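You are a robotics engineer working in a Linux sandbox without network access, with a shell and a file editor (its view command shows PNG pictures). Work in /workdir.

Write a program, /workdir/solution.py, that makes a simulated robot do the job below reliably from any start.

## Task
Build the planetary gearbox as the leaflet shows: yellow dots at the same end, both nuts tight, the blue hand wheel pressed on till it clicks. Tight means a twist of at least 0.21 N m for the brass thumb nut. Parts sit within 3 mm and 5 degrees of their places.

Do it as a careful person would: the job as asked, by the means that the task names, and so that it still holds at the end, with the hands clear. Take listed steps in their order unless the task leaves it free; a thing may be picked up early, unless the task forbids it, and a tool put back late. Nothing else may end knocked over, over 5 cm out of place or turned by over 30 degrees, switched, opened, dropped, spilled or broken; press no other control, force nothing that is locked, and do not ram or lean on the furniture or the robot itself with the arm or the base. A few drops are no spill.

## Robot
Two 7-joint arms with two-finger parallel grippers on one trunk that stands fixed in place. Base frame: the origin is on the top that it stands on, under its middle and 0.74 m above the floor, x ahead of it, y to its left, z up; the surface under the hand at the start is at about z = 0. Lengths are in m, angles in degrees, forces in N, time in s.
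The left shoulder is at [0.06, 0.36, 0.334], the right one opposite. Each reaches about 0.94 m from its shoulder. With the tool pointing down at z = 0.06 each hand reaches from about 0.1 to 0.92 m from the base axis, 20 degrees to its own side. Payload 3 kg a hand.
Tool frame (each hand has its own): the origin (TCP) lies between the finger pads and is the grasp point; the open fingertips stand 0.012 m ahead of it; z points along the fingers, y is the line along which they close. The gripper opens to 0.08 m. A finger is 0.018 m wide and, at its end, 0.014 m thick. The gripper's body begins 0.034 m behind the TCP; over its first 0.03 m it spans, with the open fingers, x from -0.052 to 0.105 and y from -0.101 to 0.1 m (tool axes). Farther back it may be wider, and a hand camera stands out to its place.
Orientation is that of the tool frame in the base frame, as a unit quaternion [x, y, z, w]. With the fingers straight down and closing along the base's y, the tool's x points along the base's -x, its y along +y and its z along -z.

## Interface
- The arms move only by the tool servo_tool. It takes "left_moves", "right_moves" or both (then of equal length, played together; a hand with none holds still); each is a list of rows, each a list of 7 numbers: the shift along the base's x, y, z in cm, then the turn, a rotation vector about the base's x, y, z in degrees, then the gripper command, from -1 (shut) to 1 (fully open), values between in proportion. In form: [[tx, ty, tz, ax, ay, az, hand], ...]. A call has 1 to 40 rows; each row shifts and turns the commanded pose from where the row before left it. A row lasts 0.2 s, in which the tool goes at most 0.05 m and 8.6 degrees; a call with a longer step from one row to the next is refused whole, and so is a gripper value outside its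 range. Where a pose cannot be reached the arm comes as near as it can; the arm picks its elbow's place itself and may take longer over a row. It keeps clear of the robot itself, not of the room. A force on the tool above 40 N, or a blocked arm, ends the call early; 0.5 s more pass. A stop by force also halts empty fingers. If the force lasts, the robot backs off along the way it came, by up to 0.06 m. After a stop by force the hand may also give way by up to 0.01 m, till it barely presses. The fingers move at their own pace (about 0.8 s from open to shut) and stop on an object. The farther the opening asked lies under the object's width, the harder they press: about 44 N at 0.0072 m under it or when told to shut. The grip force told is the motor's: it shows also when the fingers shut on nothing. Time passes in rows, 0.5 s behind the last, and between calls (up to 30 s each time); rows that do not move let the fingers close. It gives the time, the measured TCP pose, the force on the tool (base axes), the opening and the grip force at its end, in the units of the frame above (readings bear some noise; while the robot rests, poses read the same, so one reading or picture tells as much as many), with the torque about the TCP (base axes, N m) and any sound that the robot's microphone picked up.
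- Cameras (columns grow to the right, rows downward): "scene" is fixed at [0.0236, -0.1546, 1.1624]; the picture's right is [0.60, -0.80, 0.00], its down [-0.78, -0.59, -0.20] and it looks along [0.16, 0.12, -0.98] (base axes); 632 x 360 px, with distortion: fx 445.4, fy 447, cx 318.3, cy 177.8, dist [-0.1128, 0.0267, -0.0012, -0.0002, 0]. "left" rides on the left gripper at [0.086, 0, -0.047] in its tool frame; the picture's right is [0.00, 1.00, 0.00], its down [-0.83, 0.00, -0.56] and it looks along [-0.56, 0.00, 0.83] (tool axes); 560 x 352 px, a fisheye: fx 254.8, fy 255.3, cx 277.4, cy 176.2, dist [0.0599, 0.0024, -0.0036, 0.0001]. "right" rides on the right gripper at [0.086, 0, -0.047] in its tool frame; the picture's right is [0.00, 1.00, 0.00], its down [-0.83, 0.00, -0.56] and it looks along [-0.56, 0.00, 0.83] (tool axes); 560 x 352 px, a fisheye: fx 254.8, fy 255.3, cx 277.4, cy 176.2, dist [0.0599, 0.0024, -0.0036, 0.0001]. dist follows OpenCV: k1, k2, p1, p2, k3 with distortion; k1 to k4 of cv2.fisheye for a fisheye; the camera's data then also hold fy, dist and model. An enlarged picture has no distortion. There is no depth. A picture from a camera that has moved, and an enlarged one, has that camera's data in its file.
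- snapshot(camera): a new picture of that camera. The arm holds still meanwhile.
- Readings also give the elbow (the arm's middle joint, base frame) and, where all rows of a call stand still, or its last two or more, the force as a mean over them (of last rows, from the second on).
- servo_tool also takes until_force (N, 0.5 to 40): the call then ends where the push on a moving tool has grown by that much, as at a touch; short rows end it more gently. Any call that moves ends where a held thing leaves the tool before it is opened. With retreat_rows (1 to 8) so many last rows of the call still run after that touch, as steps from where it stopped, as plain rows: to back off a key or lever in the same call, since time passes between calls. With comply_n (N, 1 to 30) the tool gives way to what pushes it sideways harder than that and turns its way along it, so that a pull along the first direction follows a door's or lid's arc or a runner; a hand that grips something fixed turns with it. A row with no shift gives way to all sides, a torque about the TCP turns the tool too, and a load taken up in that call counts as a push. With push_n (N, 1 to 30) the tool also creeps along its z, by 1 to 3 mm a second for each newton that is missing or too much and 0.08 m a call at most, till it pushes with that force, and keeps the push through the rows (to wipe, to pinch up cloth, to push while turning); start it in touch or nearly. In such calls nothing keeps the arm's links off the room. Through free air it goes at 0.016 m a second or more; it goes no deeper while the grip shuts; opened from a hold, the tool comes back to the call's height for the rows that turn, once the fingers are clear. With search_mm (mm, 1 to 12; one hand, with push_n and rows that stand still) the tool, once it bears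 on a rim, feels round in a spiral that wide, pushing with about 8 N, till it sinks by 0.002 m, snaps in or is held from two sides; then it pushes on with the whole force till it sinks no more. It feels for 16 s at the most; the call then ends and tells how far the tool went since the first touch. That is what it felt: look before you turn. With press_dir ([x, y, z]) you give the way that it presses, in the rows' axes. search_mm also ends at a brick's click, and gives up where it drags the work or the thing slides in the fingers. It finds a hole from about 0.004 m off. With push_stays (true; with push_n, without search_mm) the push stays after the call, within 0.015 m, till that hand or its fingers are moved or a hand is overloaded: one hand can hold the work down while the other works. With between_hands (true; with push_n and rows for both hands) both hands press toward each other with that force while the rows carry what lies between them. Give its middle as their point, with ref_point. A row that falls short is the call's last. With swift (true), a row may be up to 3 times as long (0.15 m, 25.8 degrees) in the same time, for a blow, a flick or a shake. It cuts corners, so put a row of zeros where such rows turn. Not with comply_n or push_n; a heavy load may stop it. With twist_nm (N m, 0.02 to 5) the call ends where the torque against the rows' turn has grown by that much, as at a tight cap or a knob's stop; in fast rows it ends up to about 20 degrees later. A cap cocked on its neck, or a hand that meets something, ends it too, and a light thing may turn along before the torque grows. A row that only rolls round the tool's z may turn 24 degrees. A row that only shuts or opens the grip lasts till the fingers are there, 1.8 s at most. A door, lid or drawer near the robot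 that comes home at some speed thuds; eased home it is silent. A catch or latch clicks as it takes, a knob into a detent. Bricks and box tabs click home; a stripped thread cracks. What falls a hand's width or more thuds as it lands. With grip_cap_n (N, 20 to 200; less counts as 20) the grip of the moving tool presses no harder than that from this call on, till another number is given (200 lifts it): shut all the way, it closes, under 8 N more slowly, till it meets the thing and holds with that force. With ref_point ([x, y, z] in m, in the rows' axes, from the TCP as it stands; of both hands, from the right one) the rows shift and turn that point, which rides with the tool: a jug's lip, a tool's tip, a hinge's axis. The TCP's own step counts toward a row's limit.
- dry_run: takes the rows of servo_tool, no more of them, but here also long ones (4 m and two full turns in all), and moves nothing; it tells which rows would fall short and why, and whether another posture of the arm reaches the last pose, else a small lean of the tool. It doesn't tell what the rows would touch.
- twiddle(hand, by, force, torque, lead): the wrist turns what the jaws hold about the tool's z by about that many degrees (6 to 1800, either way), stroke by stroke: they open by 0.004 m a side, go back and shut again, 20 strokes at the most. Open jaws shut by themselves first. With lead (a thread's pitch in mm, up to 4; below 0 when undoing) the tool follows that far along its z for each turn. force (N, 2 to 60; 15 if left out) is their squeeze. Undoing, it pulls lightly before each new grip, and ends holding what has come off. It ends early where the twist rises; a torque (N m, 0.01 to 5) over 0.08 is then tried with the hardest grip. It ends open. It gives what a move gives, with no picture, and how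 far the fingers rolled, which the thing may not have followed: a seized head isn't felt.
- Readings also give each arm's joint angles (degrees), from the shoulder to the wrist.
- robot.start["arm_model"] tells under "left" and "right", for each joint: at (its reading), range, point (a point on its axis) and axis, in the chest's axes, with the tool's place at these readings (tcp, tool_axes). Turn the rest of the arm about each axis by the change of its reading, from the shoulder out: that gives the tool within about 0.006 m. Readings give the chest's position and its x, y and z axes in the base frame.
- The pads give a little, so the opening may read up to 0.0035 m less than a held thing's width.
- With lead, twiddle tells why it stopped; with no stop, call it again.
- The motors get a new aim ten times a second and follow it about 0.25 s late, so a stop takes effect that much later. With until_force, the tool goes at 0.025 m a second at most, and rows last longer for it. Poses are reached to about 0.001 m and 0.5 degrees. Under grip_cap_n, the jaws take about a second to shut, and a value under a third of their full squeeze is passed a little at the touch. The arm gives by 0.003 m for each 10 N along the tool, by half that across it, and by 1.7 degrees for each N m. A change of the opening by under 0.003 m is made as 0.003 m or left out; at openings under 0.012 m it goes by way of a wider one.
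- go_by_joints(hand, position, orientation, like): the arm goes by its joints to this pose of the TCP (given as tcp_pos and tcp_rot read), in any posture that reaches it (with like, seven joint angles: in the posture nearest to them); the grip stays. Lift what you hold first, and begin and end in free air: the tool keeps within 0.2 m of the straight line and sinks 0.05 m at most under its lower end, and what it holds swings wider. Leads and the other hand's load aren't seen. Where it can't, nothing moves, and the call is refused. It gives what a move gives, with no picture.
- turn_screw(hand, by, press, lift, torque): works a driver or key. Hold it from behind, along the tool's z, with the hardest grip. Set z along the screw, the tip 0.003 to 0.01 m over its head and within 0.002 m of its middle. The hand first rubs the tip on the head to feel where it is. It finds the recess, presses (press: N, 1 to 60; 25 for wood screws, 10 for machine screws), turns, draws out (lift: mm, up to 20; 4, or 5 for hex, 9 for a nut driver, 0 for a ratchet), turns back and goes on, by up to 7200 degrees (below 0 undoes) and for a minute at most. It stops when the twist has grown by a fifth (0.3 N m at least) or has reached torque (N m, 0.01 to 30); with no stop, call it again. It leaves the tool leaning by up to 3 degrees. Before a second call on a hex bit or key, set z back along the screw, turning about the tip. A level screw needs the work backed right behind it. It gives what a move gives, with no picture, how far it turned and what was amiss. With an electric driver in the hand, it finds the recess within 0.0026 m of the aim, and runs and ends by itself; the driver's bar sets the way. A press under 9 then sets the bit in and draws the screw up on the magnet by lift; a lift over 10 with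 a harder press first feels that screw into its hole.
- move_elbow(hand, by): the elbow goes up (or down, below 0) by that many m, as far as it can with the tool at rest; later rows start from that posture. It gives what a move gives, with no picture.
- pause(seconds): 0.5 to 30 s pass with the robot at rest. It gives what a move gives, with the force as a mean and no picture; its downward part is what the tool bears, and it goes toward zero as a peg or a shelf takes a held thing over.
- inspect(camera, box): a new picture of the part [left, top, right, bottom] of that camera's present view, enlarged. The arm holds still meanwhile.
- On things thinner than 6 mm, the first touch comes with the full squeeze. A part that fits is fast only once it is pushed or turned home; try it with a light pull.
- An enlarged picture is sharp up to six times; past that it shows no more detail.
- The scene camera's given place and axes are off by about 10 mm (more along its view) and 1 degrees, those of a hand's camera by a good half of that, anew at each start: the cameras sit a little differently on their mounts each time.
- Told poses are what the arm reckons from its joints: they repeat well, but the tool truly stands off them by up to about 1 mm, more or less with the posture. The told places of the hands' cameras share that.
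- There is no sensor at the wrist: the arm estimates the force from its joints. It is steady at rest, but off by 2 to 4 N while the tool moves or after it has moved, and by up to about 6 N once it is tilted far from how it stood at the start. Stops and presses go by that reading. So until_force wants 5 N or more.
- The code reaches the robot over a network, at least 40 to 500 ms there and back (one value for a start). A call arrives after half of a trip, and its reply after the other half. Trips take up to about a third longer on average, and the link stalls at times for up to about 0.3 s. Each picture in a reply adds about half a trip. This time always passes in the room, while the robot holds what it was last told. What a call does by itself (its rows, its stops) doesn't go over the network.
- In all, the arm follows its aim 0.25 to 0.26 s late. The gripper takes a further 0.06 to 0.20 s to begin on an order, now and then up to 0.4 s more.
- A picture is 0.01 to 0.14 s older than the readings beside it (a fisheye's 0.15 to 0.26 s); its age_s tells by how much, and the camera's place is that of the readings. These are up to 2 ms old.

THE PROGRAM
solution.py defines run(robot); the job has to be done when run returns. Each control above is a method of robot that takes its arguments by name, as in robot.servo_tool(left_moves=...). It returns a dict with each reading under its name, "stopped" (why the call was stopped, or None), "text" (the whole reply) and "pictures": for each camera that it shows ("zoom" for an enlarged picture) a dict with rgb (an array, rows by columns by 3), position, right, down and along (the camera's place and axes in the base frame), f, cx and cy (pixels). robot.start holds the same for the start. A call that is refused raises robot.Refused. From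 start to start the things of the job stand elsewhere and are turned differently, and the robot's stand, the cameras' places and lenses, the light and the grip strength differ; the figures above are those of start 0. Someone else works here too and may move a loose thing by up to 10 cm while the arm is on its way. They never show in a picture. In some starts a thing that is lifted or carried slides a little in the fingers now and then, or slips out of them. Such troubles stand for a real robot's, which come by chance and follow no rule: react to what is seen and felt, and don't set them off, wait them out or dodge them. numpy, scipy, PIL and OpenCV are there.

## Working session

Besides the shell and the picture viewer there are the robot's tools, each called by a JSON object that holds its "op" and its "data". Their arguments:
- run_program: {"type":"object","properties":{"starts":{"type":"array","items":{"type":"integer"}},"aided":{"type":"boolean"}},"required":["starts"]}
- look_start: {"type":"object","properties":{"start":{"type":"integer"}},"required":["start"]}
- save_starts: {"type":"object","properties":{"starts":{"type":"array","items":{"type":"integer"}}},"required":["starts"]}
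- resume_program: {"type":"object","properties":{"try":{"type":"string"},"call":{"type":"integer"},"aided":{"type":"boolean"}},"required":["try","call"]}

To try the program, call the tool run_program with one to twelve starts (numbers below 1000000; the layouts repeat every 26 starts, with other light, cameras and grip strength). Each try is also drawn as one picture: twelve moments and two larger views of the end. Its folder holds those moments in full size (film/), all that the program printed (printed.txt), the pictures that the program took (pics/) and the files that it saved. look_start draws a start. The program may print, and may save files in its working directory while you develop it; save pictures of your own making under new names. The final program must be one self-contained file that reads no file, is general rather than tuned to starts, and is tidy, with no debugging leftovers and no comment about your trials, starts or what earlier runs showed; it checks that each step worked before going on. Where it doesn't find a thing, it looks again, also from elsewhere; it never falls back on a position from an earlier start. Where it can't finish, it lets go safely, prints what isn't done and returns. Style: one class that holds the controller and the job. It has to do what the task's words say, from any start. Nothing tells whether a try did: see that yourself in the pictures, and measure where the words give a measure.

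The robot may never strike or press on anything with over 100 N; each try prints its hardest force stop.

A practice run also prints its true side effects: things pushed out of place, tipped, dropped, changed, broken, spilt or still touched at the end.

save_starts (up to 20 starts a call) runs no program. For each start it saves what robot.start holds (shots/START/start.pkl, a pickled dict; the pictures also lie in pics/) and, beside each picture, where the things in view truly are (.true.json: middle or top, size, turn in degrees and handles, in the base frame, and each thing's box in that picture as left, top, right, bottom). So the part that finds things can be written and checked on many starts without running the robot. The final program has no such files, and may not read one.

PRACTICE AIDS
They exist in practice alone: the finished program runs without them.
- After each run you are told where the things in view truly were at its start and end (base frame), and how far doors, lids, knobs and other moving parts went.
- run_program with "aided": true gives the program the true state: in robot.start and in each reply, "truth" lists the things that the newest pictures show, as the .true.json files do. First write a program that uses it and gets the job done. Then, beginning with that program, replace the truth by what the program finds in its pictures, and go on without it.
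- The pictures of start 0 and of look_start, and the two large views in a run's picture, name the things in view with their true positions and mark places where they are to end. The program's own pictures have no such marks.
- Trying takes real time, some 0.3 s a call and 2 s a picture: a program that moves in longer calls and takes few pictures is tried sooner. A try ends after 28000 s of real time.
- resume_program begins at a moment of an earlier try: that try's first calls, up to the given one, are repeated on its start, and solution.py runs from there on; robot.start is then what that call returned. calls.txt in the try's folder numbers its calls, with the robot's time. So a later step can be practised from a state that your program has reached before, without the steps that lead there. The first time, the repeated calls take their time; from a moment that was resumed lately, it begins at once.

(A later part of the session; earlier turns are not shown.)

```bash
cd /workdir; cat src/d_survey.py
```

```text
    # ------------------------------------------------------------ finding things

    def robot_in(self, view):
        """The pixels of a view that the robot itself may cover."""
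        covered = np.zeros(view.rgb.shape[:2], np.uint8)
        own = np.c_[self.ball_centres(self.link_poses(view.hand, view.joints[view.hand]))[0], ARM_BALLS[:, 4]]
        balls = np.r_[self.robot_balls(view.hand, view.joints[self.other(view.hand)]), own[ARM_LINKS < 4]]
        shell = unit(lattice(*[(-1, -0.4, 0.4, 1)] * 3))
        fingers = np.r_[FINGER_POINTS + [0.004, 0, 0.004], FINGER_POINTS - [0.004, 0.004, 0], FINGER_POINTS + [0, 0.012, 0.004]]
        clouds = [ball[:3] + (ball[3] + 0.006) * shell for ball in balls]
        clouds += [carry(view.tool, (fingers + [0, view.opening / 2, 0]) * [1, side, 1]) for side in (-1, 1)]
        for cloud in clouds:
            cloud = cloud[carry(inverse(self.camera(view)), cloud)[:, 2] > 0.03]
            if len(cloud):
                cv2.fillConvexPoly(covered, cv2.convexHull(self.project(view, cloud).astype(np.int32)), 1)
        return covered > 0

    def table_in(self, view):
        """The cells of the map that a view shows, and those of them that are bare table."""
        grey = np.log(cv2.GaussianBlur(view.rgb, (0, 0), 1.6).mean(2) + 10)
        red, _, blue = cv2.split(np.log(cv2.GaussianBlur(view.rgb, (0, 0), 2.5) + 6))
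        plain = np.ones(grey.shape, bool)
        for channel, limit in ((grey, 0.007), (red - blue, 0.004)):
            slope = np.hypot(cv2.Sobel(channel, -1, 1, 0), cv2.Sobel(channel, -1, 0, 1)) / 8
            plain &= slope < limit + 2.5 * np.percentile(slope, 25)
        layers = np.dstack([~self.robot_in(view), ndimage.binary_erosion(plain), grey]).astype(np.float32)
        seen, plain, grey = cv2.split(self.sample(layers, self.project(view, MAP_POINTS)))
        seen = (seen > 0.9) & (length(MAP_POINTS[..., :2] - self.camera(view)[:2, 3]) < 0.55)
        labels, count = ndimage.label(ndimage.binary_opening(seen & (plain > 0.9)))
        trusted = labels[(self.bare & (MAP_X < 0.46) | MAP_MIDDLE) & (labels > 0)]
        if not len(trusted):
            return seen, labels < 0
        shades = ndimage.mean(grey, labels, np.arange(count + 1))
        table = (np.bincount(trusted, minlength=count + 1) > 250) & (np.abs(shades - np.median(shades[trusted])) < 0.45)
        return seen, table[labels]

    def map_table(self, view):
        """Adds a view to the map, and sets the side wall where the bare table is last seen."""
        seen, bare = self.table_in(view)
        self.seen |= seen
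        self.bare |= bare
        front = MAP_X[:, 0] < 0.5
        shown, open_ = self.seen[front].sum(0), ndimage.binary_erosion(self.bare[front], np.ones((1, 7))).sum(0)
        ends = (MAP_Y[0] < -0.5) & ((shown < 40) | (open_ < 0.25 * shown))
        self.wall_y = min(MAP_Y[0, ends].max(), -0.52)
        return bare

    def spot(self, view, bare, kinds=PARTS):
        """Everything in a view that looks like a part, with a score each."""
        if bare.sum() < 1000:
            return []
        eye, level, cell = self.camera(view)[:3, 3], 0.018, 0.9 * MM
        table = MAP_POINTS[bare]
        corner = table[:, :2].min(0) - 0.02
        cells = ((table[:, :2].max(0) + 0.02 - corner) / cell).astype(int)
        slopes = self.slopes(self.from_above(view, level, corner, cell, cells), 0.9)
        white = np.median(self.sample(view.rgb, self.project(view, table[None, ::17]))[0], 0)
        found = []
        for kind in kinds:
            part = PARTS[kind]
            z, _, radii = part.mark
            gain = (eye[2] - level) / (eye[2] - z * MM)
            radii = np.array(radii) * MM * gain / cell
            u, v = np.meshgrid(*[np.arange(-int(radii.max()) - 2, int(radii.max()) + 3)] * 2)
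            rings = np.clip(1 - np.abs(np.hypot(u, v) - radii[:, None, None]), 0, 1)
            rings = (rings / rings.sum((1, 2), keepdims=True)).mean(0) / (u * u + v * v + 1e-9)
            scores = (cv2.filter2D(slopes[..., 0], -1, rings * (u * u - v * v))
                      + cv2.filter2D(slopes[..., 1], -1, rings * 2 * u * v))
            for peak in np.argwhere((scores > 0.55) & (scores == cv2.dilate(scores, np.ones((15, 15))))):
                mark = eye + (np.r_[corner + peak * cell, level] - eye) / gain
                if self.tint_misfit(view, kind, mark, white) > 1:
                    continue
                pose, score = upright(mark * [1, 1, 0]), scores[tuple(peak)]
                if part.radius > 0.04:
                    pose, score = self.fit_to_mark(view, kind, mark)
                if score > (0.78 if part.radius < 0.04 else 0.7 if part.mark[1][0] else 0.5) and self.bare_share(bare, pose, part.radius) > 0.35:
                    found.append(SimpleNamespace(kind=kind, pose=pose, score=score))
        return found

    def tint(self, view, centre, radius, white):
        """Redness, blueness and brightness of a level ring, against the table's colour."""
        ring = self.project(view, centre + radius * MM * heading(np.arange(0, 360, 15)))
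        red, green, blue = (np.median(self.sample(view.rgb, ring[None])[0], 0) + 2) / (white + 2)
        total = red + green + blue
        return np.array([(red - green) / total, (blue - green) / total, np.log(total / 3)])

    def tint_misfit(self, view, kind, mark, white):
        """Under one where the colours round a mark are those of its part."""
        return max(np.max(np.abs(self.tint(view, mark, radius, white) - TINTS[name][0]) / TINTS[name][1])
                   for radius, name in PARTS[kind].tints)

    def fit_to_mark(self, view, kind, mark):
        """The pose of a large part whose rim or yellow dot is known, and how well its edges fit."""
        z, offset, _ = PARTS[kind].mark
        yaws = np.arange(0, 360, 3.0 if offset[0] else 360.0)
        pose = self.search(view, kind, upright(mark - turn('z', yaws) @ [*offset, z] * MM, yaws), 2 * MM, 1.2 * MM)
        fit = self.refine(view, kind, pose, (0.01, 0.01, 0.01, 0.1, 0.1, 5), width=2.5 * MM)
        centre = self.on_level(view, self.project(view, carry(fit.pose, np.array([[0, 0, z * MM]])))[0], z * MM)
        shown = len(self.visible_edges(view, kind, fit.pose)) / len(PARTS[kind].edges)
        return upright(centre * [1, 1, 0], yaw_of(fit.pose)), (fit.support + 0.15) * min(1, shown / 0.5)

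    def bare_share(self, bare, pose, radius):
        """On what share of its sides a thing has bare table next to it."""
        around = pose[:3, 3] + (radius + np.array([0.01, 0.02, 0.03]))[:, None, None] * heading(np.arange(0, 360, 10))
        return self.sample(bare.astype(np.float32), (around[..., 1::-1] - MAP_CORNER[::-1]) / MAP_CELL).max(0).mean()

    def overlap(self, a, b):
        """Whether two parts would stand in each other."""
        first, second = self.columns_of(a.kind, a.pose), self.columns_of(b.kind, b.pose)
        return (cdist(first[:, :2], second[:, :2]) - first[:, 2:3] - second[:, 2]).min() < -0.004

    def take_stock(self, sightings):
        """Adds parts to the list of loose ones, the large and the clear ones first."""
        for part in sorted(sightings, key=lambda part: -part.score - (PARTS[part.kind].radius > 0.04)):
            others = self.loose + [SimpleNamespace(kind='base', pose=self.base)]
            if part.kind in self.missing() and not any(self.overlap(part, other) for other in others):
                self.loose.append(part)

    def forget(self, part):
        self.loose = [other for other in self.loose if other is not part]

    def missing(self):
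        """The kinds of part of which some are neither built in nor seen on the table."""
        known = ['base'] + [part.kind for part in self.loose] + [kind for kind, _ in self.fitted]
        return [kind for kind, part in PARTS.items() if known.count(kind) < part.count]

    def explained(self, margin):
        """The cells of the map at or near a known part or the robot's feet."""
        feet = [(*arm.shoulder[:2], 0.11, 0, 0) for arm in self.arms.values()] + [(0, 0, 0.09, 0, 0)]
        cells = np.zeros(MAP_SHAPE, np.uint8)
        for x, y, radius, _, _ in np.r_[self.columns(), feet]:
            row, column = np.round(([x, y] - MAP_CORNER) / MAP_CELL).astype(int).tolist()
            cv2.circle(cells, (column, row), int((radius + margin) / MAP_CELL), 1, -1)
        return cells > 0

    def map_clutter(self):
        """Distances to the other things on the bench: low ones in front, and leaflets that lean back."""
        taken = ndimage.binary_opening(~self.bare & ~self.explained(0.018) & (MAP_X > 0.12), iterations=3)
        labels = ndimage.label(taken)[0]
        taken = (taken & (np.bincount(labels.ravel()) > 1500)[labels])[::2, ::2]
        cell = 2 * MAP_CELL
        heights = np.minimum(0.065, 2.5 * cell * ndimage.distance_transform_edt(taken))
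        for row in range(int(0.46 / cell), len(taken)):
            before = ndimage.maximum_filter1d(heights[row - 1], 1 if row % 3 else 3)
            heights[row] = taken[row] * np.minimum(before + 1.2 * cell, 0.3)
        self.clutter = ndimage.distance_transform_edt(heights[..., None] <= cell * np.arange(81) + 0.001, cell)

    # ------------------------------------------------------------ looking round

    def viewpoints(self, hand, point, distance, leans):
        """Free tool poses from which the camera faces a point, the steepest first."""
        lean, yaw = lattice(leans, sorted(np.arange(-180, 180, 20), key=abs)).T
        poses = pointing_down([0, 0, 0], yaw, lean)
        poses = shifted(poses, point - carry(poses @ self.arms[hand].mount, np.array([[0, 0.1 * -distance, distance]]))[:, 0])
        return poses[np.minimum(*self.hand_gap(hand, poses, 0.08, self.columns())) > 0.03]

    def go_to_one(self, hand, poses, among):
        """Goes to whichever of the first few reachable poses suits the arm best."""
        options = []
        for pose in poses:
            found = self.posture(hand, [pose])
            if found and self.travel_gap(hand, found[1])[0] > 0.02:
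                options.append((found[0] + 0.02 * len(options), found[1]))
            if len(options) >= among:
                break
        for _, joints in sorted(options, key=lambda option: option[0])[:3]:
            if self.travel(hand, joints):
                return not self.servo(hand, self.still(hand, 1))
        return False

    def wide_view(self, hands, place, shuffled=False):
        """A view of the table round a place, by the first hand that gets there, or None."""
        point = np.array([*place[:2], 0.0])
        for hand, distance in [(hand, distance) for distance in (0.37, 0.28) for hand in hands]:
            self.park(self.other(hand))
            self.arms[hand].opening = 0.08
            poses = self.viewpoints(hand, point, distance, (34, 20, 6, -8))
            if self.go_to_one(hand, self.random.permutation(poses) if shuffled else poses, 3 if shuffled else 12):
                return self.look(hand, point, 0.61 * distance)
        return None

    @staticmethod
    def hands_for(place):
        return HANDS if place[1] > -0.05 else HANDS[::-1]

    def doubtful_places(self):
        """Places worth another look: things not made out, then table not seen, then anywhere."""
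        inside = (MAP_Y > self.wall_y + 0.03) & (MAP_Y < 0.5) & (MAP_X > 0.04) & (MAP_X < self.wall_x - 0.04)
        unknown = ndimage.binary_opening(~self.bare & ~self.explained(0.018) & inside, iterations=3)
        labels, count = ndimage.label(unknown)
        sizes = np.bincount(labels.ravel())
        places = [MAP_POINTS[labels == k].mean(0) for k in range(1, count + 1) if sizes[k] < 6000]
        unseen = ndimage.distance_transform_edt(unknown & ~self.seen)
        while unseen.max() > 6:
            places.append(MAP_POINTS[np.unravel_index(unseen.argmax(), MAP_SHAPE)])
            unseen[length(MAP_POINTS - places[-1]) < 0.15] = 0
        return places + list(self.random.permutation(lattice((0.2, 0.45), np.arange(self.wall_y + 0.15, 0.4, 0.2), [0])))

    def look_again(self, enough, first=()):
        """Takes further views of the table, and hands them out one by one, till there is enough."""
        visited = []
        while not enough() and len(visited) < 16:
            fresh = [place for place in [*first, *self.doubtful_places()]
                     if all(length(place - old) > 0.06 for old in visited)]
            if not fresh:
                return
            visited.append(fresh[0])
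            view = self.wide_view(self.hands_for(fresh[0]), fresh[0], shuffled=len(visited) > 1)
            if view:
                yield view

    def find_base(self):
        """Looks over the table with both cameras, as they are told to sit."""
        for hand in HANDS:
            for place in SURVEY[hand]:
                view = self.wide_view([hand], place) if place[1] > self.wall_y - 0.03 else None
                if view:
                    self.views.append(view)
                    self.map_table(view)
        sightings = [base for view in self.views for base in self.spot(view, self.table_in(view)[1], ['base'])]
        for view in self.look_again(lambda: sightings):
            self.views.append(view)
            sightings += self.spot(view, self.map_table(view), ['base'])
        if not sightings:
            raise Stuck('the base was not found')
        self.base = max(sightings, key=lambda base: base.score).pose

    def find_parts(self):
        """Reads the views again with the measured cameras, and looks further for what they lack."""
        self.seen[:], self.bare[:] = False, False
        self.take_stock([part for view in self.views for part in self.spot(view, self.map_table(view))])
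        for view in self.look_again(lambda: not self.missing()):
            self.take_stock(self.spot(view, self.map_table(view), self.missing()))
        self.map_clutter()

    def calibrate(self, hand):
        """Measures how a camera sits on its hand, from views of the base."""
        arm, centre = self.arms[hand], self.base[:3, 3] + [0, 0, 0.02]
        self.park(self.other(hand))
        poses, shots = self.viewpoints(hand, centre, 0.25, (0, 28, -14)), []
        while len(shots) < 5 and len(poses):
            novelty = np.min([np.full(len(poses), 9.0)] + [length((poses - shot.tool)[:, :3, :3].reshape(-1, 9))
                                                           for shot in shots], 0)
            poses = poses[np.argsort(-novelty, kind='stable')]
            if not self.go_to_one(hand, poses, 3):
                break
            view = self.look(hand, centre, 0.125)
            poses = poses[length((poses - view.tool)[:, :3, :3].reshape(-1, 9)) > 0.1]
            pose = self.search(view, 'base', self.base @ upright([0, 0, 0], np.arange(-6, 7, 1.5)), 0.035, 1.5 * MM)
            for width in (6 * MM, 2 * MM):
                fit = self.refine(view, 'base', pose, (0.02, 0.02, 0.02, 3, 3, 5), width=width)
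                pose = fit.pose
            if fit.support > 0.55:
                spread = inverse(fit.weight + np.eye(6)) + np.diag([0.0004] * 3 + [0.002] * 3) ** 2
                shots.append(SimpleNamespace(tool=view.tool, base=inverse(self.camera(view)) @ pose,
                                             weight=np.linalg.cholesky(inverse(spread)).T))
        if len(shots) < 3:
            raise Stuck(f'the {hand} camera could not be measured')

        def misses(x):
            mount, base = nudged(arm.told_mount, x[:6]), nudged(self.base, x[6:])
            return np.concatenate([x / [0.01, 0.01, 0.01, 0.02, 0.02, 0.02, 0.05, 0.05, 0.0001, 0.001, 0.001, 0.2]]
                                  + [shot.weight @ difference(shot.tool @ mount @ shot.base, base) for shot in shots])

        solution = least_squares(misses, np.zeros(12), x_scale=0.001, loss='soft_l1', f_scale=2).x
        self.note('calib', hand, len(shots), (solution * 1000).round(1), np.abs(misses(solution)[12:]).max().round(1))
        arm.mount = nudged(arm.told_mount, solution[:6])
        self.base = on_table(nudged(self.base, solution[6:]))
```

```bash
cd /workdir; cat src/e_plan.py src/f_handle.py
```

```text
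    # ------------------------------------------------------------ choosing grips

    @staticmethod
    def is_round(kind):
        return not PARTS[kind].mark[1][0]

    def grips(self, kind, lean):
        """Tool poses on a part's own axes; a leaning tool keeps its fingertips as high."""
        slant, yaws = np.radians(lean), np.arange(0, 360, 10.0)
        height = PARTS[kind].grip[1] + 12 * (np.cos(slant) - 1) + 9 * abs(np.sin(slant))
        yaws = yaws if self.is_round(kind) else yaws[np.abs(np.sin(np.radians(yaws))) < 0.7]
        return pointing_down([0, 0, height * MM], yaws, lean)

    @staticmethod
    def wide_opening(kind):
        return min(0.08, (PARTS[kind].grip[0] + 16) * MM)

    @staticmethod
    def slack_opening(kind):
        return (PARTS[kind].grip[0] + 6) * MM

    def stations(self, hand, tools, opening, columns, rise, slide=0.0):
        """Of some tool poses, those that the arm can go down to from above, or to within slide."""
        stop, (parts, room) = np.zeros(len(tools)), self.hand_gap(hand, tools, opening, columns, PARKED)
        for height in np.arange(2 * MM, slide + MM, 2 * MM):
            blocked = parts < 2 * MM
            if blocked.any():
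                stop[blocked] = height
                parts[blocked] = self.hand_gap(hand, raised(tools[blocked], height), opening, columns, PARKED)[0]
        room = np.minimum(room, self.hand_gap(hand, raised(tools, rise), opening, columns, PARKED)[1])
        found = {}
        for k in np.flatnonzero((parts > 1.2 * MM) & (room > 3 * MM)):
            best = self.posture(hand, [raised(tools[k], rise), raised(tools[k], stop[k])], PARKED)
            if best:
                tight = 2 * max(0, 1 - parts[k] / 0.012) ** 2 + 3 * max(0, 1 - room[k] / 0.025) ** 2
                found[k] = SimpleNamespace(cost=best[0] + tight + stop[k] / 0.02, joints=best[1], tool=tools[k], stop=stop[k])
        return found

    def table_stations(self, hand, part, grips):
        return self.stations(hand, part.pose @ grips, self.wide_opening(part.kind), self.columns(without=part), OVER_TABLE)

    def seat_stations(self, hand, step, grips):
        return self.stations(hand, self.base @ step.seat @ grips, self.slack_opening(step.kind), self.columns(),
                             OVER_POSTS - step.seat[2, 3], step.slide)

    def plan(self, parts, step, seats):
        """The best way to take up one of some parts: for its seat, or to set it down in a better place first.

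        seats keeps the stations at the seat for each hand and lean.
        """
        options = []
        for lean in (0, 15, -15, 30, -30):
            grips = self.grips(step.kind, lean)
            for part, hand in [(part, hand) for part in parts for hand in self.hands_for(part.pose[:3, 3])]:
                picks = self.table_stations(hand, part, grips)
                if picks and (hand, lean) not in seats:
                    upright_only = step.kind in ('thumb nut', 'hand wheel')
                    seats[hand, lean] = {} if lean and upright_only else self.seat_stations(hand, step, grips)
                for k, pick in picks.items():
                    onward = min([put.cost + length(pick.joints - put.joints) / 400 + (lean / 15) ** 2
                                  for n, put in seats[hand, lean].items() if n == k or self.is_round(step.kind)] + [DETOUR])
                    options.append(SimpleNamespace(cost=pick.cost + onward + abs(lean) / 30, part=part, hand=hand,
                                                   grip=grips[k], joints=pick.joints, detour=onward == DETOUR))
                if min([option.cost for option in options] + [np.inf]) < 4 + abs(lean) / 10:
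                    return min(options, key=lambda option: option.cost)
        return min(options, key=lambda option: option.cost, default=None)

    def holds(self, load):
        """The tool poses on the axes of a held part, for each way that the part may be turned."""
        return upright([0, 0, 0], np.arange(0, 360, 10.0 if self.is_round(load.kind) else 360.0)) @ inverse(load.pose)

    def resting_place(self, hand, step):
        """A station over free table for the held part, from where it can be taken to its seat, or None."""
        load, seats, options = self.arms[hand].load, {}, []
        size = PARTS[load.kind].radius
        places = lattice(np.arange(0.16, 0.45, 0.03), np.arange(-0.6, 0.3, 0.03), [0.02])
        free = np.minimum(self.column_gap(places[:, None] * [1, 1, 0], 0, self.columns()) - size,
                          self.robot_gap(hand, places[:, None], 0, PARKED) - size)
        unknown = ndimage.binary_opening(~self.bare & ~self.explained(0.018), iterations=3)
        open_table = MAP_CELL * ndimage.distance_transform_edt(~unknown)
        free = np.minimum(free, open_table[tuple(((places[:, :2] - MAP_CORNER) / MAP_CELL).astype(int).T)] - size)
        handy = length(places[:, :2] - [0.36, -0.1]) - 8 * np.minimum(free, 0.04)
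        handy[free < 0.012] = np.inf
        for attempt in range(14):
            if np.isinf(handy.min()) or min([cost for cost, _ in options] + [np.inf]) < 7:
                break
            place = places[handy.argmin()] * [1, 1, 0]
            handy[length(places - place) < 0.05] += 0.3
            for yaw in (0,) if self.is_round(load.kind) else (0, 90, 180, 270):
                part = SimpleNamespace(kind=load.kind, pose=upright(place, yaw))
                downs = self.table_stations(hand, part, self.holds(load))
                onward = self.plan([part], step, seats) if downs else None
                if onward and not onward.detour:
                    down = min(downs.values(), key=lambda station: station.cost)
                    down.part = part
                    options.append((down.cost + onward.cost, down))
        return min(options, key=lambda option: option[0], default=(0, None))[1]

    # ------------------------------------------------------------ taking and setting down

    def set_opening(self, hand, opening):
        self.arms[hand].opening = opening
        self.servo(hand, self.still(hand, 1))

    def grips_part(self, hand, kind):
        return -3.6 * MM < self.now[hand + '_width'] - PARTS[kind].grip[0] * MM < 1 * MM

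    def rise(self, hand, height):
        """Takes the tool straight up to a height."""
        arm = self.arms[hand]
        return self.move(hand, raised(arm.aim, max(height - arm.aim[2, 3], 0.0)), 0.1, rest=1)

    def push(self, hand, force, seconds, rows=(), **options):
        """Pushes straight down, giving way sideways."""
        rows = list(rows) or self.still(hand, int(np.clip(seconds / 0.2, 2, 35)))
        stopped = self.servo(hand, rows, push_n=force, press_dir=[0, 0, -1], **(options or {'comply_n': 2}))
        self.arms[hand].aim = self.tool(hand)
        return stopped

    def let_go(self, hand, opening, height):
        self.arms[hand].load = None
        self.set_opening(hand, opening)
        self.rise(hand, height)

    def look_closely(self, hand, part):
        """Measures a loose part from the hand over it, and tells whether it is there."""
        size = PARTS[part.kind]
        view = self.look(hand, part.pose[:3, 3] + [0, 0, size.height / 2], size.radius + 0.025)
        yaws = np.zeros(1) if self.is_round(part.kind) else np.arange(-8, 9, 2.0)
        blockers = [self.columns(without=part)]
        pose = self.search(view, part.kind, part.pose @ upright([0, 0, 0], yaws), 0.015, 0.6 * MM, blockers)
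        fit = self.refine(view, part.kind, pose, (0.005, 0.005, 0.0003, 0.2, 0.2, 4 if len(yaws) > 1 else 0.01), blockers=blockers)
        self.note('close', part.kind, (fit.pose - part.pose)[:3, 3] * 1000, fit.support)
        if fit.support > 0.4:
            part.pose = on_table(fit.pose)
        return fit.support > 0.4

    def pick(self, plan):
        """Takes a part up from the table, if it is there and the hand gets at it."""
        hand, part, arm = plan.hand, plan.part, self.arms[plan.hand]
        opening = self.wide_opening(part.kind)
        self.park(self.other(hand))
        if not self.travel(hand, plan.joints):
            return
        self.set_opening(hand, opening)
        if not self.look_closely(hand, part):
            self.lose(part)
            return
        tool = part.pose @ plan.grip
        if min(self.hand_gap(hand, tool[None], opening, self.columns(without=part))) < 0.5 * MM or not self.can_reach(hand, tool):
            return
        stopped = self.move(hand, raised(tool, 0.03), 0.1) or self.move(hand, tool, 0.025, until_force=9)
        self.note('at grip', (self.tool(hand) - tool)[:3, 3] * 1000, stopped)
        if length((self.tool(hand) - tool)[:3, 3]) > 2 * MM:
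            self.refused.append((hand, plan.joints))
            self.rise(hand, tool[2, 3] + OVER_TABLE)
            return
        self.set_opening(hand, 0.0)
        self.note('gripped', self.now[hand + '_width'] * 1000, self.now[hand + '_grasp_force'], self.now[hand + '_force'])
        if not self.grips_part(hand, part.kind):
            self.let_go(hand, opening, tool[2, 3] + OVER_TABLE)
            return
        held = inverse(self.tool(hand)) @ part.pose
        held[1, 3] = 0
        arm.load = SimpleNamespace(kind=part.kind, pose=held, detour=plan.detour)
        self.forget(part)
        self.rise(hand, tool[2, 3] + OVER_TABLE)

    def lose(self, part):
        """Strikes a part off the list, and keeps where to look for it first."""
        self.forget(part)
        self.last_seen = [part.pose[:3, 3] * [1, 1, 0]]

    def still_holds(self, hand):
        """Whether the part is still in the fingers; if not, the hand opens."""
        arm = self.arms[hand]
        if self.grips_part(hand, arm.load.kind):
            return True
        self.note('LOST', self.now[hand + '_width'])
        self.lose(SimpleNamespace(pose=self.tool(hand)))
        self.let_go(hand, self.wide_opening(arm.load.kind), 0.14)
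        return False

    def measure_load(self, hand):
        """Measures how the part sits in the fingers, and gives how far that is from what was thought."""
        load = self.arms[hand].load
        held = self.tool(hand) @ load.pose
        size = PARTS[load.kind]
        view = self.look(hand, held[:3, 3] + [0, 0, size.height / 2], size.radius + 0.012)
        yaw = 0.01 if self.is_round(load.kind) else 1.5
        pose = self.search(view, load.kind, [held], 0.004, 0.4 * MM)
        fit = self.refine(view, load.kind, pose, (0.002, 0.002, 0.0005, 1, 1, yaw), prior=held)
        self.note('in hand', difference(held, fit.pose) * [1000, 1000, 1000, 57, 57, 57], fit.support)
        load.pose = inverse(view.tool) @ fit.pose
        return length(difference(held, fit.pose) * [1, 1, 1, 0.04, 0.04, 0.04])

    def set_down(self, hand, step):
        """Sets the held part on free table, to take it again in a better way."""
        load = self.arms[hand].load
        down = self.resting_place(hand, step)
        if down is None:
            raise Stuck(f'there is no way to take the {load.kind} to its place')
        load.pose = inverse(down.tool) @ down.part.pose
        if not self.travel(hand, down.joints) or not self.still_holds(hand):
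            return
        self.servo(hand, self.still(hand, 1))
        self.measure_load(hand)
        goal = down.part.pose @ inverse(load.pose)
        if not self.can_reach(hand, goal):
            return
        self.move(hand, raised(goal, 0.015), 0.1)
        self.move(hand, raised(goal, -0.004), 0.01, until_force=6)
        if self.still_holds(hand):
            self.loose.append(down.part)
            self.let_go(hand, self.wide_opening(load.kind), goal[2, 3] + OVER_TABLE)

    # ------------------------------------------------------------ building

    def measure_base(self, hand):
        """Measures the base from the hand over it, and tells whether it is where it was."""
        load = self.arms[hand].load
        view = self.look(hand, self.base[:3, 3] + [0, 0, 0.012], 0.13)
        blockers = [self.columns_of(kind, self.base @ seat) for kind, seat in self.fitted]
        if load:
            blockers.append(self.columns_of(load.kind, view.tool @ load.pose))
        pose = self.search(view, 'base', self.base @ upright([0, 0, 0], np.arange(-4, 5, 1.0)), 0.012, 1 * MM, blockers)
        fit = self.refine(view, 'base', pose, (0.003, 0.003, 0.0005, 0.15, 0.15, 2), blockers=blockers, width=2 * MM)
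        self.note('base', difference(self.base, fit.pose) * [1000, 1000, 1000, 57, 57, 57], fit.support)
        if fit.support > 0.5:
            self.base = on_table(fit.pose)
        return fit.support > 0.5

    def line_up(self, hand, step):
        """Brings the held part just over its place; gives its station there, or None."""
        load = self.arms[hand].load
        stations = {} if load.detour else self.seat_stations(hand, step, self.holds(load))
        if not stations:
            self.set_down(hand, step)
            return None
        station = min(stations.values(), key=lambda station: station.cost)
        self.note('station', station.cost, station.stop * 1000, station.joints.round())
        load.pose = inverse(station.tool) @ self.base @ step.seat
        if not self.travel(hand, station.joints) or self.servo(hand, self.still(hand, 1)) or not self.still_holds(hand):
            return None
        before = self.base
        slid = self.measure_load(hand)
        if not self.measure_base(hand):
            raise Stuck('the base is gone')
        station.tool = self.base @ step.seat @ inverse(load.pose)
        if slid > 3 * MM or apart(before, self.base) > 3 * MM or not self.can_reach(hand, raised(station.tool, station.stop)):
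            return None
        self.move(hand, raised(station.tool, step.entry + 0.004), 0.08, rest=2)
        return station

    def height_over(self, hand, station):
        return (self.tool(hand) - station.tool)[2, 3]

    def report(self, hand, station, name):
        self.note(name, np.r_[(self.tool(hand) - station.tool)[:3, 3] * 1000, difference(station.tool, self.tool(hand))[3:] * 57.3],
                  self.now[hand + '_force'], self.now[hand + '_wrist_torque'], self.now[hand + '_width'] * 1000)

    def rocking(self, hand, kind, angle):
        """Rows that turn the tool to and fro about the upright, where it has room."""
        tool, (row,) = self.tool(hand), self.still(hand, 1)
        turned = frame(tool[:3, 3], turn('z', [angle, -angle]) @ tool[:3, :3])
        free = np.minimum(*self.hand_gap(hand, turned, PARTS[kind].grip[0] * MM, self.columns())) > 1 * MM
        return [[*row[:5], side * way * angle / 4, row[6]] for side in np.array([1, -1])[free] for way in [1] * 4 + [-1] * 4]

    def lower(self, hand, step, station):
        """Lets a part down over its pin or posts, and tells whether it went all the way."""
        stalls = 0
        while stalls < 5 and self.grips_part(hand, step.kind):
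            height = self.height_over(hand, station)
            entered = height < step.entry - 4 * MM
            if stalls and entered:
                self.push(hand, 4 + 2 * stalls, 2, self.rocking(hand, step.kind, 12 if self.is_round(step.kind) else 1))
            elif stalls == 1:
                self.push(hand, 8, 1, search_mm=3)
            elif stalls:
                return False
            elif entered and station.stop:
                self.move(hand, raised(self.tool(hand), station.stop - height), 0.015, until_force=15, comply_n=2)
                self.arms[hand].aim = self.tool(hand)
            else:
                self.push(hand, 6, 1.2 if station.stop else height / 0.011 + 0.6)
            self.report(hand, station, f'down{stalls}')
            if self.height_over(hand, station) < station.stop + 1.3 * MM:
                return True
            stalls = stalls + 1 if height - self.height_over(hand, station) < 1.5 * MM else 0
        return False

    def sits_home(self, hand, step):
        """Whether a picture shows the part in its seat."""
        seat, size = self.base @ step.seat, PARTS[step.kind]
        view = self.look(hand, seat[:3, 3] + [0, 0, size.height / 2], size.radius + 0.03)
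        fit = self.refine(view, step.kind, seat, (0.001, 0.001, 0.003, 1, 1, 0.01 if self.is_round(step.kind) else 1))
        self.note('seated', difference(seat, fit.pose) * [1000, 1000, 1000, 57, 57, 57], fit.support)
        return True

    def place(self, hand, step):
        """Puts the held part in its seat, and tells whether that is done."""
        station = self.line_up(hand, step)
        if station is None:
            return False
        self.report(hand, station, 'above')
        clear = station.tool[2, 3] - step.seat[2, 3] + OVER_POSTS
        if not self.lower(hand, step, station):
            self.rise(hand, clear)
            return False
        self.let_go(hand, self.slack_opening(step.kind), clear)
        return self.sits_home(hand, step)

    # ------------------------------------------------------------ the job

    def fetch(self, step):
        """Takes up a part for a step, looking for one first if need be."""
        for view in self.look_again(lambda: step.kind not in self.missing(), self.last_seen):
            self.take_stock(self.spot(view, self.map_table(view), self.missing()))
        parts = sorted((part for part in self.loose if part.kind == step.kind), key=lambda part: apart(part.pose, self.base))
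        if not parts:
            raise Stuck(f'a {step.kind} was not found')
        plan = self.plan(parts, step, {})
        if plan is None:
            raise Stuck(f'no hand can get at a {step.kind}')
        self.note('PLAN', step.kind, plan.hand, plan.cost, plan.detour, plan.part.pose[:2, 3] * 1000, plan.joints.round())
        self.pick(plan)

    def build(self, step):
        self.refused = []
        for attempt in range(16):
            hand = next((hand for hand in HANDS if self.arms[hand].load and self.still_holds(hand)), None)
            if hand is None:
                self.fetch(step)
            elif self.place(hand, step):
                self.fitted.append((step.kind, step.seat))
                return
        raise Stuck(f'the {step.kind} would not go on')
```

```bash
cd /workdir; cat dev/job.py dev/dbg.py dev/off.py dev/plantest.py dev/montage.py; cat src/build.sh; cat solution.py; ls runs | tail -8
```

```text
import sys; sys.path.insert(0,'/workdir/dev')
from dbg import *
def survey(b):
    b.park('right'); b.park('left')
    b.find_base()
    for hand in ('right','left'):
        b.calibrate(hand); b.note('base',b.base[:3,3]*1000,yaw_of(b.base))
    b.find_parts(); b.note(b.missing(),b.wall_y)
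    b.save('s0')
def steps(b,last=19):
    for i in range(len(b.fitted),last):
        b.build(STEPS[i]); b.save(f's{i+1}')
import sys,time,pickle,os; sys.path.insert(0,'/workdir/dev')
from gb import *
np.set_printoptions(precision=2,suppress=True,linewidth=200)
class Counting:
    def __init__(s,r,n=0): s._r=r; s.n=n; s.start=r.start; s.Refused=r.Refused
    def __getattr__(s,k):
        f=getattr(s._r,k)
        def g(*a,**kw):
            try: r=f(*a,**kw)
            except s.Refused as e:
                print('REFUSED',k,np.round(kw.get('like',[]),0),str(e)[:200],file=s.log,flush=True); raise
            s.n+=1
            return r
        return g
STATE=('arms','loose','fitted','base','seen','bare','wall_y')
class D(GearboxBuilder):
    quiet=False
    def __init__(s,robot,state=None):
        S=pickle.load(open(state,'rb')) if state else None
        r=Counting(robot,S['n'] if S else 0)
        if S: r.start=S['start']
        super().__init__(r); s.first=r.start; s.log=r.log=open('log.txt','w'); s.t0=time.time()
        if S:
            for k in S['keys']: setattr(s,k,S['keys'][k])
            s.now=robot.start; s.map_clutter()
    def note(s,*w):
        t=' '.join(str(np.round(x,2) if isinstance(x,(float,np.floating)) else x) for x in w)
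        print(f"[{s.robot.n} {s.now['time_s']:.0f}s]",t,file=s.log,flush=True)
    def save(s,name):
        first={k:v for k,v in s.first.items() if k!='truth'}
        pickle.dump(dict(n=s.robot.n,start=first,keys={k:getattr(s,k) for k in STATE}),open(name+'.pkl','wb')); s.note('saved',name,round(time.time()-s.t0))
    def look(s,*a,**k):
        v=super().look(*a,**k); v.n=s.robot.n; v.fits=[]
        pickle.dump(dict(vars(v),rgb=v.rgb.astype(np.uint8),mount=s.arms[v.hand].mount),open(f'view{v.n:03d}.pkl','wb'))
        return v
    def refine(s,view,kind,pose,spread,prior=None,blockers=(),**k):
        f=super().refine(view,kind,pose,spread,prior,blockers,**k)
        view.fits=[x for x in view.fits if x[0]!=kind]+[(kind,f.pose,blockers)]
        im=np.ascontiguousarray(np.clip(view.rgb*min(2.5,200/np.percentile(view.rgb,97)),0,255).astype(np.uint8)[...,::-1])
        for kd,p,bl in view.fits:
            for q in s.project(view,carry(p,s.visible_edges(view,kd,p,bl)[:,:3])): cv2.circle(im,tuple((q*16).round().astype(int).tolist()),14,(255,0,255) if kd=='base' else (0,255,0),-1,cv2.LINE_AA,4)
        cv2.putText(im,str(view.n),(4,22),0,.8,(255,255,255),2)
        cv2.imwrite(f'fit{view.n:03d}.jpg',im)
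        return f
    def take_reply(s,hand,reply):
        if reply['stopped']: s.note('  stop:',reply['stopped'][:95])
        return super().take_reply(hand,reply)
import sys,pickle,time,copy,json,glob; sys.path.insert(0,'/workdir/dev')
from gb import *
from montage import montage
def load(path):
    start,views=pickle.load(open(path,'rb'))[:2]
    for v in views: v.rgb=v.rgb.astype(np.float32)
    return GearboxBuilder(SimpleNamespace(start=start)),views
def bgr(v): return np.ascontiguousarray(np.clip(v.rgb,0,255).astype(np.uint8)[...,::-1])
def draw(b,v,im,kind,pose,col=(0,255,0),k=1,blockers=()):
    for p in b.project(v,carry(pose,b.visible_edges(v,kind,pose,blockers)[:,:3])):
        p=((p+.5)*k-.5).round().astype(int)
        if 0<=p[0]<im.shape[1] and 0<=p[1]<im.shape[0]: im[p[1],p[0]]=col
def truth(s):
    out=[]
    for f in glob.glob(f'/workdir/shots/{s%26}/pics/*.true.json'):
        J=json.load(open(f)); J=J['things'] if isinstance(J,dict) else J
        for t in J:
            k=t['name'].replace('gearbox base','base'); p=t.get('centre')
            if p and not any(k==a and np.hypot(p[0]-q[0],p[1]-q[1])<.002 for a,q,_ in out): out.append((k,np.array(p),t))
    return out
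np.set_printoptions(precision=2,suppress=True,linewidth=200)
def restore(path):
    S=pickle.load(open(path,'rb')); b=GearboxBuilder(SimpleNamespace(start=S['start']))
    for k in S['keys']: setattr(b,k,S['keys'][k])
    b.now=dict(b.now)
    for h in HANDS: b.now[h+'_joint angles']=list(PARKED)
    b.map_clutter(); return b
def showmap(b):
    H=(b.clutter<=0).sum(2)*5.0
    im=cv2.resize(np.dstack([H*0,H*.8,np.clip(H*4,0,255)]).astype(np.uint8),MAP_SHAPE[::-1],interpolation=0)
    im[b.bare]=np.maximum(im[b.bare],90); im[b.explained(0),0]=255; im[~b.seen,0]=120
    return np.ascontiguousarray(im[::-1,::-1])
def getview(b,run,n):
    d=pickle.load(open(f'/workdir/runs/{run}/view{n:03d}.pkl','rb')); v=SimpleNamespace(**d)
    if v.rgb is not None: v.rgb=v.rgb.astype(np.float32); return v
    vs=sorted(glob.glob(f'/workdir/runs/{run}/view*.pkl')); fs=sorted(glob.glob(f'/workdir/runs/{run}/pics/*_zoom.png'))[-len(vs):]
    v.rgb=cv2.imread(fs[vs.index(f'/workdir/runs/{run}/view{n:03d}.pkl')])[...,::-1].astype(np.float32); return v
def over(b,v,items,k=2,crop=None,gain=None):
    im=cv2.resize(np.ascontiguousarray(np.clip(v.rgb*(gain or min(2.5,200/np.percentile(v.rgb,97))),0,255).astype(np.uint8)[...,::-1]),None,fx=k,fy=k,interpolation=cv2.INTER_CUBIC)
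    for kind,pose,col in items:
        for q in b.project(v,carry(pose,b.visible_edges(v,kind,pose)[:,:3])): cv2.circle(im,tuple((((q+.5)*k-.5)*16).round().astype(int).tolist()),14,col,-1,cv2.LINE_AA,4)
    return im if crop is None else im[crop[1]*k:crop[3]*k,crop[0]*k:crop[2]*k]
U=np.array([1000,1000,1000,57.3,57.3,57.3])
def gaps(b,hand,q,oq=None):
    q=np.array(q,float); L=b.link_poses(hand,q); c=b.ball_centres(L)[0]; r=ARM_BALLS[:,4]
    rb=b.robot_balls(hand,oq); nm=len(MAST_BALLS); na=len(ARM_BALLS)+4; nf=len(FOOT_BALLS)
    pts=carry(L[:,7],b.hand_points(.04))[0]; P=np.r_[c[ARM_LINKS>1],pts]; R=np.r_[r[ARM_LINKS>1],np.zeros(len(pts))]; K=np.r_[ARM_LINKS[ARM_LINKS>1],np.full(len(pts),8)]
    Dm=cdist(P,rb[:,:3])-rb[:,3]-R[:,None]; out={}
    pole=np.arange(nm)[(MAST_BALLS[:,2]!=.105)]
    for n,idx in (('pole',pole),('plate',np.arange(nm)[MAST_BALLS[:,2]==.105]),('other',np.arange(nm,nm+na)),('lfoot',np.arange(nm+na,nm+na+nf)),('rfoot',np.arange(nm+na+nf,nm+na+2*nf))):
        d=Dm[:,idx].min(1); out[n]=(int(d.min()*1000),int(K[d.argmin()]))
    inner=ARM_LINKS<2; d=(cdist(P[K>3],c[inner])-r[inner]-R[K>3,None]).min(1); out['own']=(int(d.min()*1000),int(K[K>3][d.argmin()]))
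    fore=(ARM_LINKS==4)|(ARM_LINKS==3); d=(cdist(P[K>6],c[fore])-r[fore]-R[K>6,None]).min(1); out['fore']=int(d.min()*1000)
    out['low']=int((P[:,2]-R)[K<7].min()*1000)
    return L[0,7,:3,3].round(3),out
import sys; sys.path.insert(0,'/workdir/dev')
from off import *
def synth(s):
    b=restore('runs/027_start0/s6.pkl'); b.fitted=[]; b.loose=[]; b.bare[:]=True; b.bare[MAP_X>.52]=False; b.wall_y=-.9
    for k,p,t in truth(s):
        k=k.replace('brass ','')
        if k=='base': b.base=upright(p*[1,1,0],t['yaw'])
        else:
            P=upright(p*[1,1,0],t['yaw'])
            if 'bridge' in k: P=P@upright([-.004,0,0])
            b.loose.append(SimpleNamespace(kind=k,pose=P))
    b.bare[(MAP_X>.52)&(np.abs(MAP_Y-b.base[1,3])>.21)]=True
    b.map_clutter(); return b
def simulate(b,verbose=False):
    out=[]
    for step in STEPS[len(b.fitted):]:
        parts=sorted((p for p in b.loose if p.kind==step.kind),key=lambda p:apart(p.pose,b.base)); t=time.time()
        if not parts:
            c=[min([v.cost for v in b.seat_stations(h,step,b.grips(step.kind,0)).values()],default=99) for h in HANDS]
            out.append(f'({min(c):.1f})')
        else:
            pl=b.plan(parts,step,{})
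            if pl is None: out.append(f'NONE:{step.kind}{[p.pose[:2,3].round(2).tolist() for p in parts]}'); b.forget(parts[0])
            else:
                lean=np.degrees(np.arccos(-pl.grip[2,2])); b.forget(pl.part); tag=f'{pl.hand[0]}{pl.cost:.1f}'+(f'/{lean:.0f}' if lean>1 else '')
                if pl.detour:
                    b.arms[pl.hand].load=SimpleNamespace(kind=step.kind,pose=inverse(pl.grip)); d=b.resting_place(pl.hand,step); b.arms[pl.hand].load=None
                    tag+='D' if d else f'D-FAIL:{step.kind}'
                out.append(tag+(f'[{time.time()-t:.0f}s]' if time.time()-t>6 else ''))
        b.fitted.append((step.kind,step.seat))
    return out
if __name__=='__main__':
    for s in map(int,sys.argv[1:]): print(s,*simulate(synth(s)),flush=True)
import sys, cv2, numpy as np
def montage(files, out, cols=2, scale=1.0):
    ims=[cv2.imread(f) if isinstance(f,str) else f for f in files]
    ims=[cv2.resize(i,None,fx=scale,fy=scale,interpolation=cv2.INTER_CUBIC if scale>1 else cv2.INTER_AREA) for i in ims]
    h=max(i.shape[0] for i in ims); w=max(i.shape[1] for i in ims)
    rows=(len(ims)+cols-1)//cols
    M=np.zeros((rows*h,cols*w,3),np.uint8)
    for k,i in enumerate(ims):
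        M[k//cols*h:k//cols*h+i.shape[0],k%cols*w:k%cols*w+i.shape[1]]=i
    cv2.imwrite(out,M)
if __name__=='__main__':
    montage(sys.argv[4:],sys.argv[1],int(sys.argv[2]),float(sys.argv[3]))
#!/bin/bash
cd /workdir; cat src/[a-z]_*.py > dev/gb.py
import sys; sys.path.insert(0,'/workdir/dev')
from job import *
def run(robot):
    b=D(robot); survey(b); steps(b,16)
021_start0
022_start0
023_start0
024_start0
025_start0
026_start0
027_start0
028_start0
```

```bash
cd /workdir; ls runs/028_start0 | head -30; ls runs/028_start0 | wc -l; tail -32 runs/028_start0/log.txt | cut -c1-200; ls pics start0/pics; ls dev/*.png dev/*.jpg 2>/dev/null | head -40
```

```text
calls.txt
film
film.png
fit013.jpg
fit020.jpg
fit023.jpg
fit026.jpg
fit035.jpg
fit038.jpg
fit041.jpg
fit044.jpg
fit047.jpg
fit052.jpg
fit055.jpg
fit058.jpg
fit061.jpg
fit064.jpg
fit068.jpg
fit073.jpg
fit081.jpg
fit082.jpg
fit089.jpg
fit092.jpg
fit100.jpg
fit101.jpg
fit109.jpg
fit112.jpg
fit121.jpg
fit122.jpg
fit129.jpg
187
[357 529s] station 1.42 2.0 [  56.   29.    7.  102.   -9.   79. -187.]
[362 535s] in hand [-0.47 -0.17 -0.22 -0.02  0.27  0.  ] 0.92
[363 535s] base [-1.92 -4.56  0.    0.   -0.   -3.4 ] 0.83
[363 535s] station 1.04 0.0 [  56.   29.    6.  102.   -6.   79. -183.]
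[366 537s] in hand [-0.06 -0.09  0.01 -0.08  0.14 -0.  ] 0.88
[367 537s] base [ 2.15  4.47 -0.05 -0.   -0.01  3.26] 1.0
[367 537s] station 1.04 0.0 [  56.   29.    6.  102.   -4.   79. -181.]
[370 539s] in hand [-0.03 -0.07 -0.01 -0.12  0.03  0.  ] 0.9
[371 539s] base [ 0.23  0.41 -0.   -0.   -0.    0.16] 1.0
[373 541s] above [-0.43 -0.09 55.19 -0.07 -0.08  0.12] [0.4, 0.5, -1.0] [0.0, 0.08, 0.05] 16.7
[374 547s] down0 [ 0.37  0.11 -0.71 -0.21  1.24 -0.88] [-2.3, 2.6, 7.7] [0.04, 0.05, 0.06] 16.7
[377 550s] seated [ 0.31  0.5  -0.32 -0.17  0.85  0.  ] 0.79
[377 550s] saved s14 741
[377 550s] PLAN bearing bridge right 4.52 False [ 448.37 -322.32] [ -1.   7.   4. 150.  15.  36.  25.]
[382 562s] close bearing bridge [ 0.18  0.72 -0.05] 0.87
[385 566s] at grip [ 0.25 -0.29 -0.32] None
[386 567s] gripped 46.7 43.8 [-0.5, -0.7, 0.9]
[387 569s] station 2.56 0.0 [ 61. -16. -25. 168. -41.  34. -53.]
[391 573s] in hand [ 0.82  0.75 -0.07 -0.15  0.24 -0.29] 0.37
[392 573s] base [-0.7   0.12  0.11  0.01  0.01  0.  ] 0.97
[394 575s] above [-0.74 -0.25 31.94  0.15  0.02 -0.01] [-0.6, -0.1, -0.7] [-0.11, 0.0, 0.0] 46.4
[395 578s] down0 [-0.84  0.05 24.84  0.29  0.02 -1.03] [-3.1, -1.5, 5.5] [-0.02, 0.0, 0.11] 46.4
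[396 582s] down0 [-1.94  0.05 17.94  0.22  0.08 -1.29] [-3.3, 1.1, 3.4] [-0.05, -0.02, 0.26] 46.4
[397 585s] down0 [-2.34  1.35 14.44  0.22  0.08 -1.29] [-3.0, 1.1, 4.3] [-0.04, -0.03, 0.18] 46.4
[398 587s] down0 [-2.84  1.25 13.04  0.24  0.18 -1.03] [-2.1, -0.6, 6.1] [-0.16, -0.12, 0.1] 46.4
[399 591s] down1 [-3.54  1.55 12.34  0.09  0.49 -0.64] [-0.1, -0.4, 3.1] [-0.02, -0.07, -0.09] 46.4
[400 594s] down2 [-3.94  1.65 12.04  0.15  0.18 -0.37] [-1.5, -1.8, 6.8] [-0.01, -0.12, -0.2] 46.4
[401 598s] down3 [-4.24  1.65 11.84  0.59  0.32 -0.21] [-0.5, -0.9, 9.2] [0.01, -0.19, -0.2] 46.4
[402 602s] down4 [-4.54  1.65 11.74  0.57  0.33 -0.06] [-0.5, -0.7, 9.9] [-0.04, -0.16, -0.18] 46.4
[403 604s] station 2.29 0.0 [ 61. -15. -25. 167. -41.  34. -53.]
[406 606s] in hand [ 2.89  1.75 -0.06  0.02  0.04  0.09] 0.17
[407 606s] base [-2.2  -5.76  0.    0.   -0.   -3.86] 0.09
pics:

start0/pics:
000_left.json
000_left.png
000_right.json
000_right.png
000_scene.json
000_scene.png
dev/m.png
dev/m2.png
dev/m3.png
```

View /workdir/start0/pics/000_scene.png

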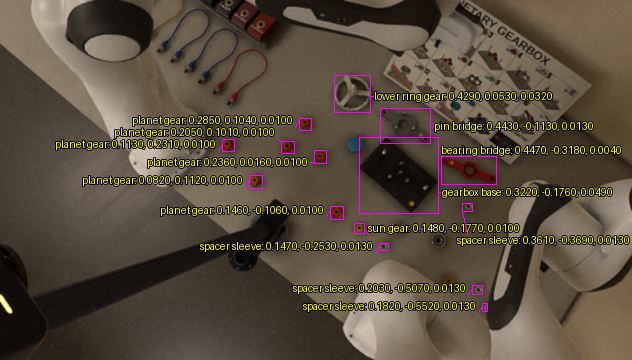

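```bash
cd /workdir; R=runs/028_start0; python dev/montage.py dev/m.png 3 0.8 $R/fit377.jpg $R/fit382.jpg $R/fit391.jpg $R/fit392.jpg $R/fit363.jpg $R/fit367.jpg; python -c "
import cv2;print(cv2.imread('/workdir/runs/028_start0/fit377.jpg').shape)"
```

```text
(560, 560, 3)
```

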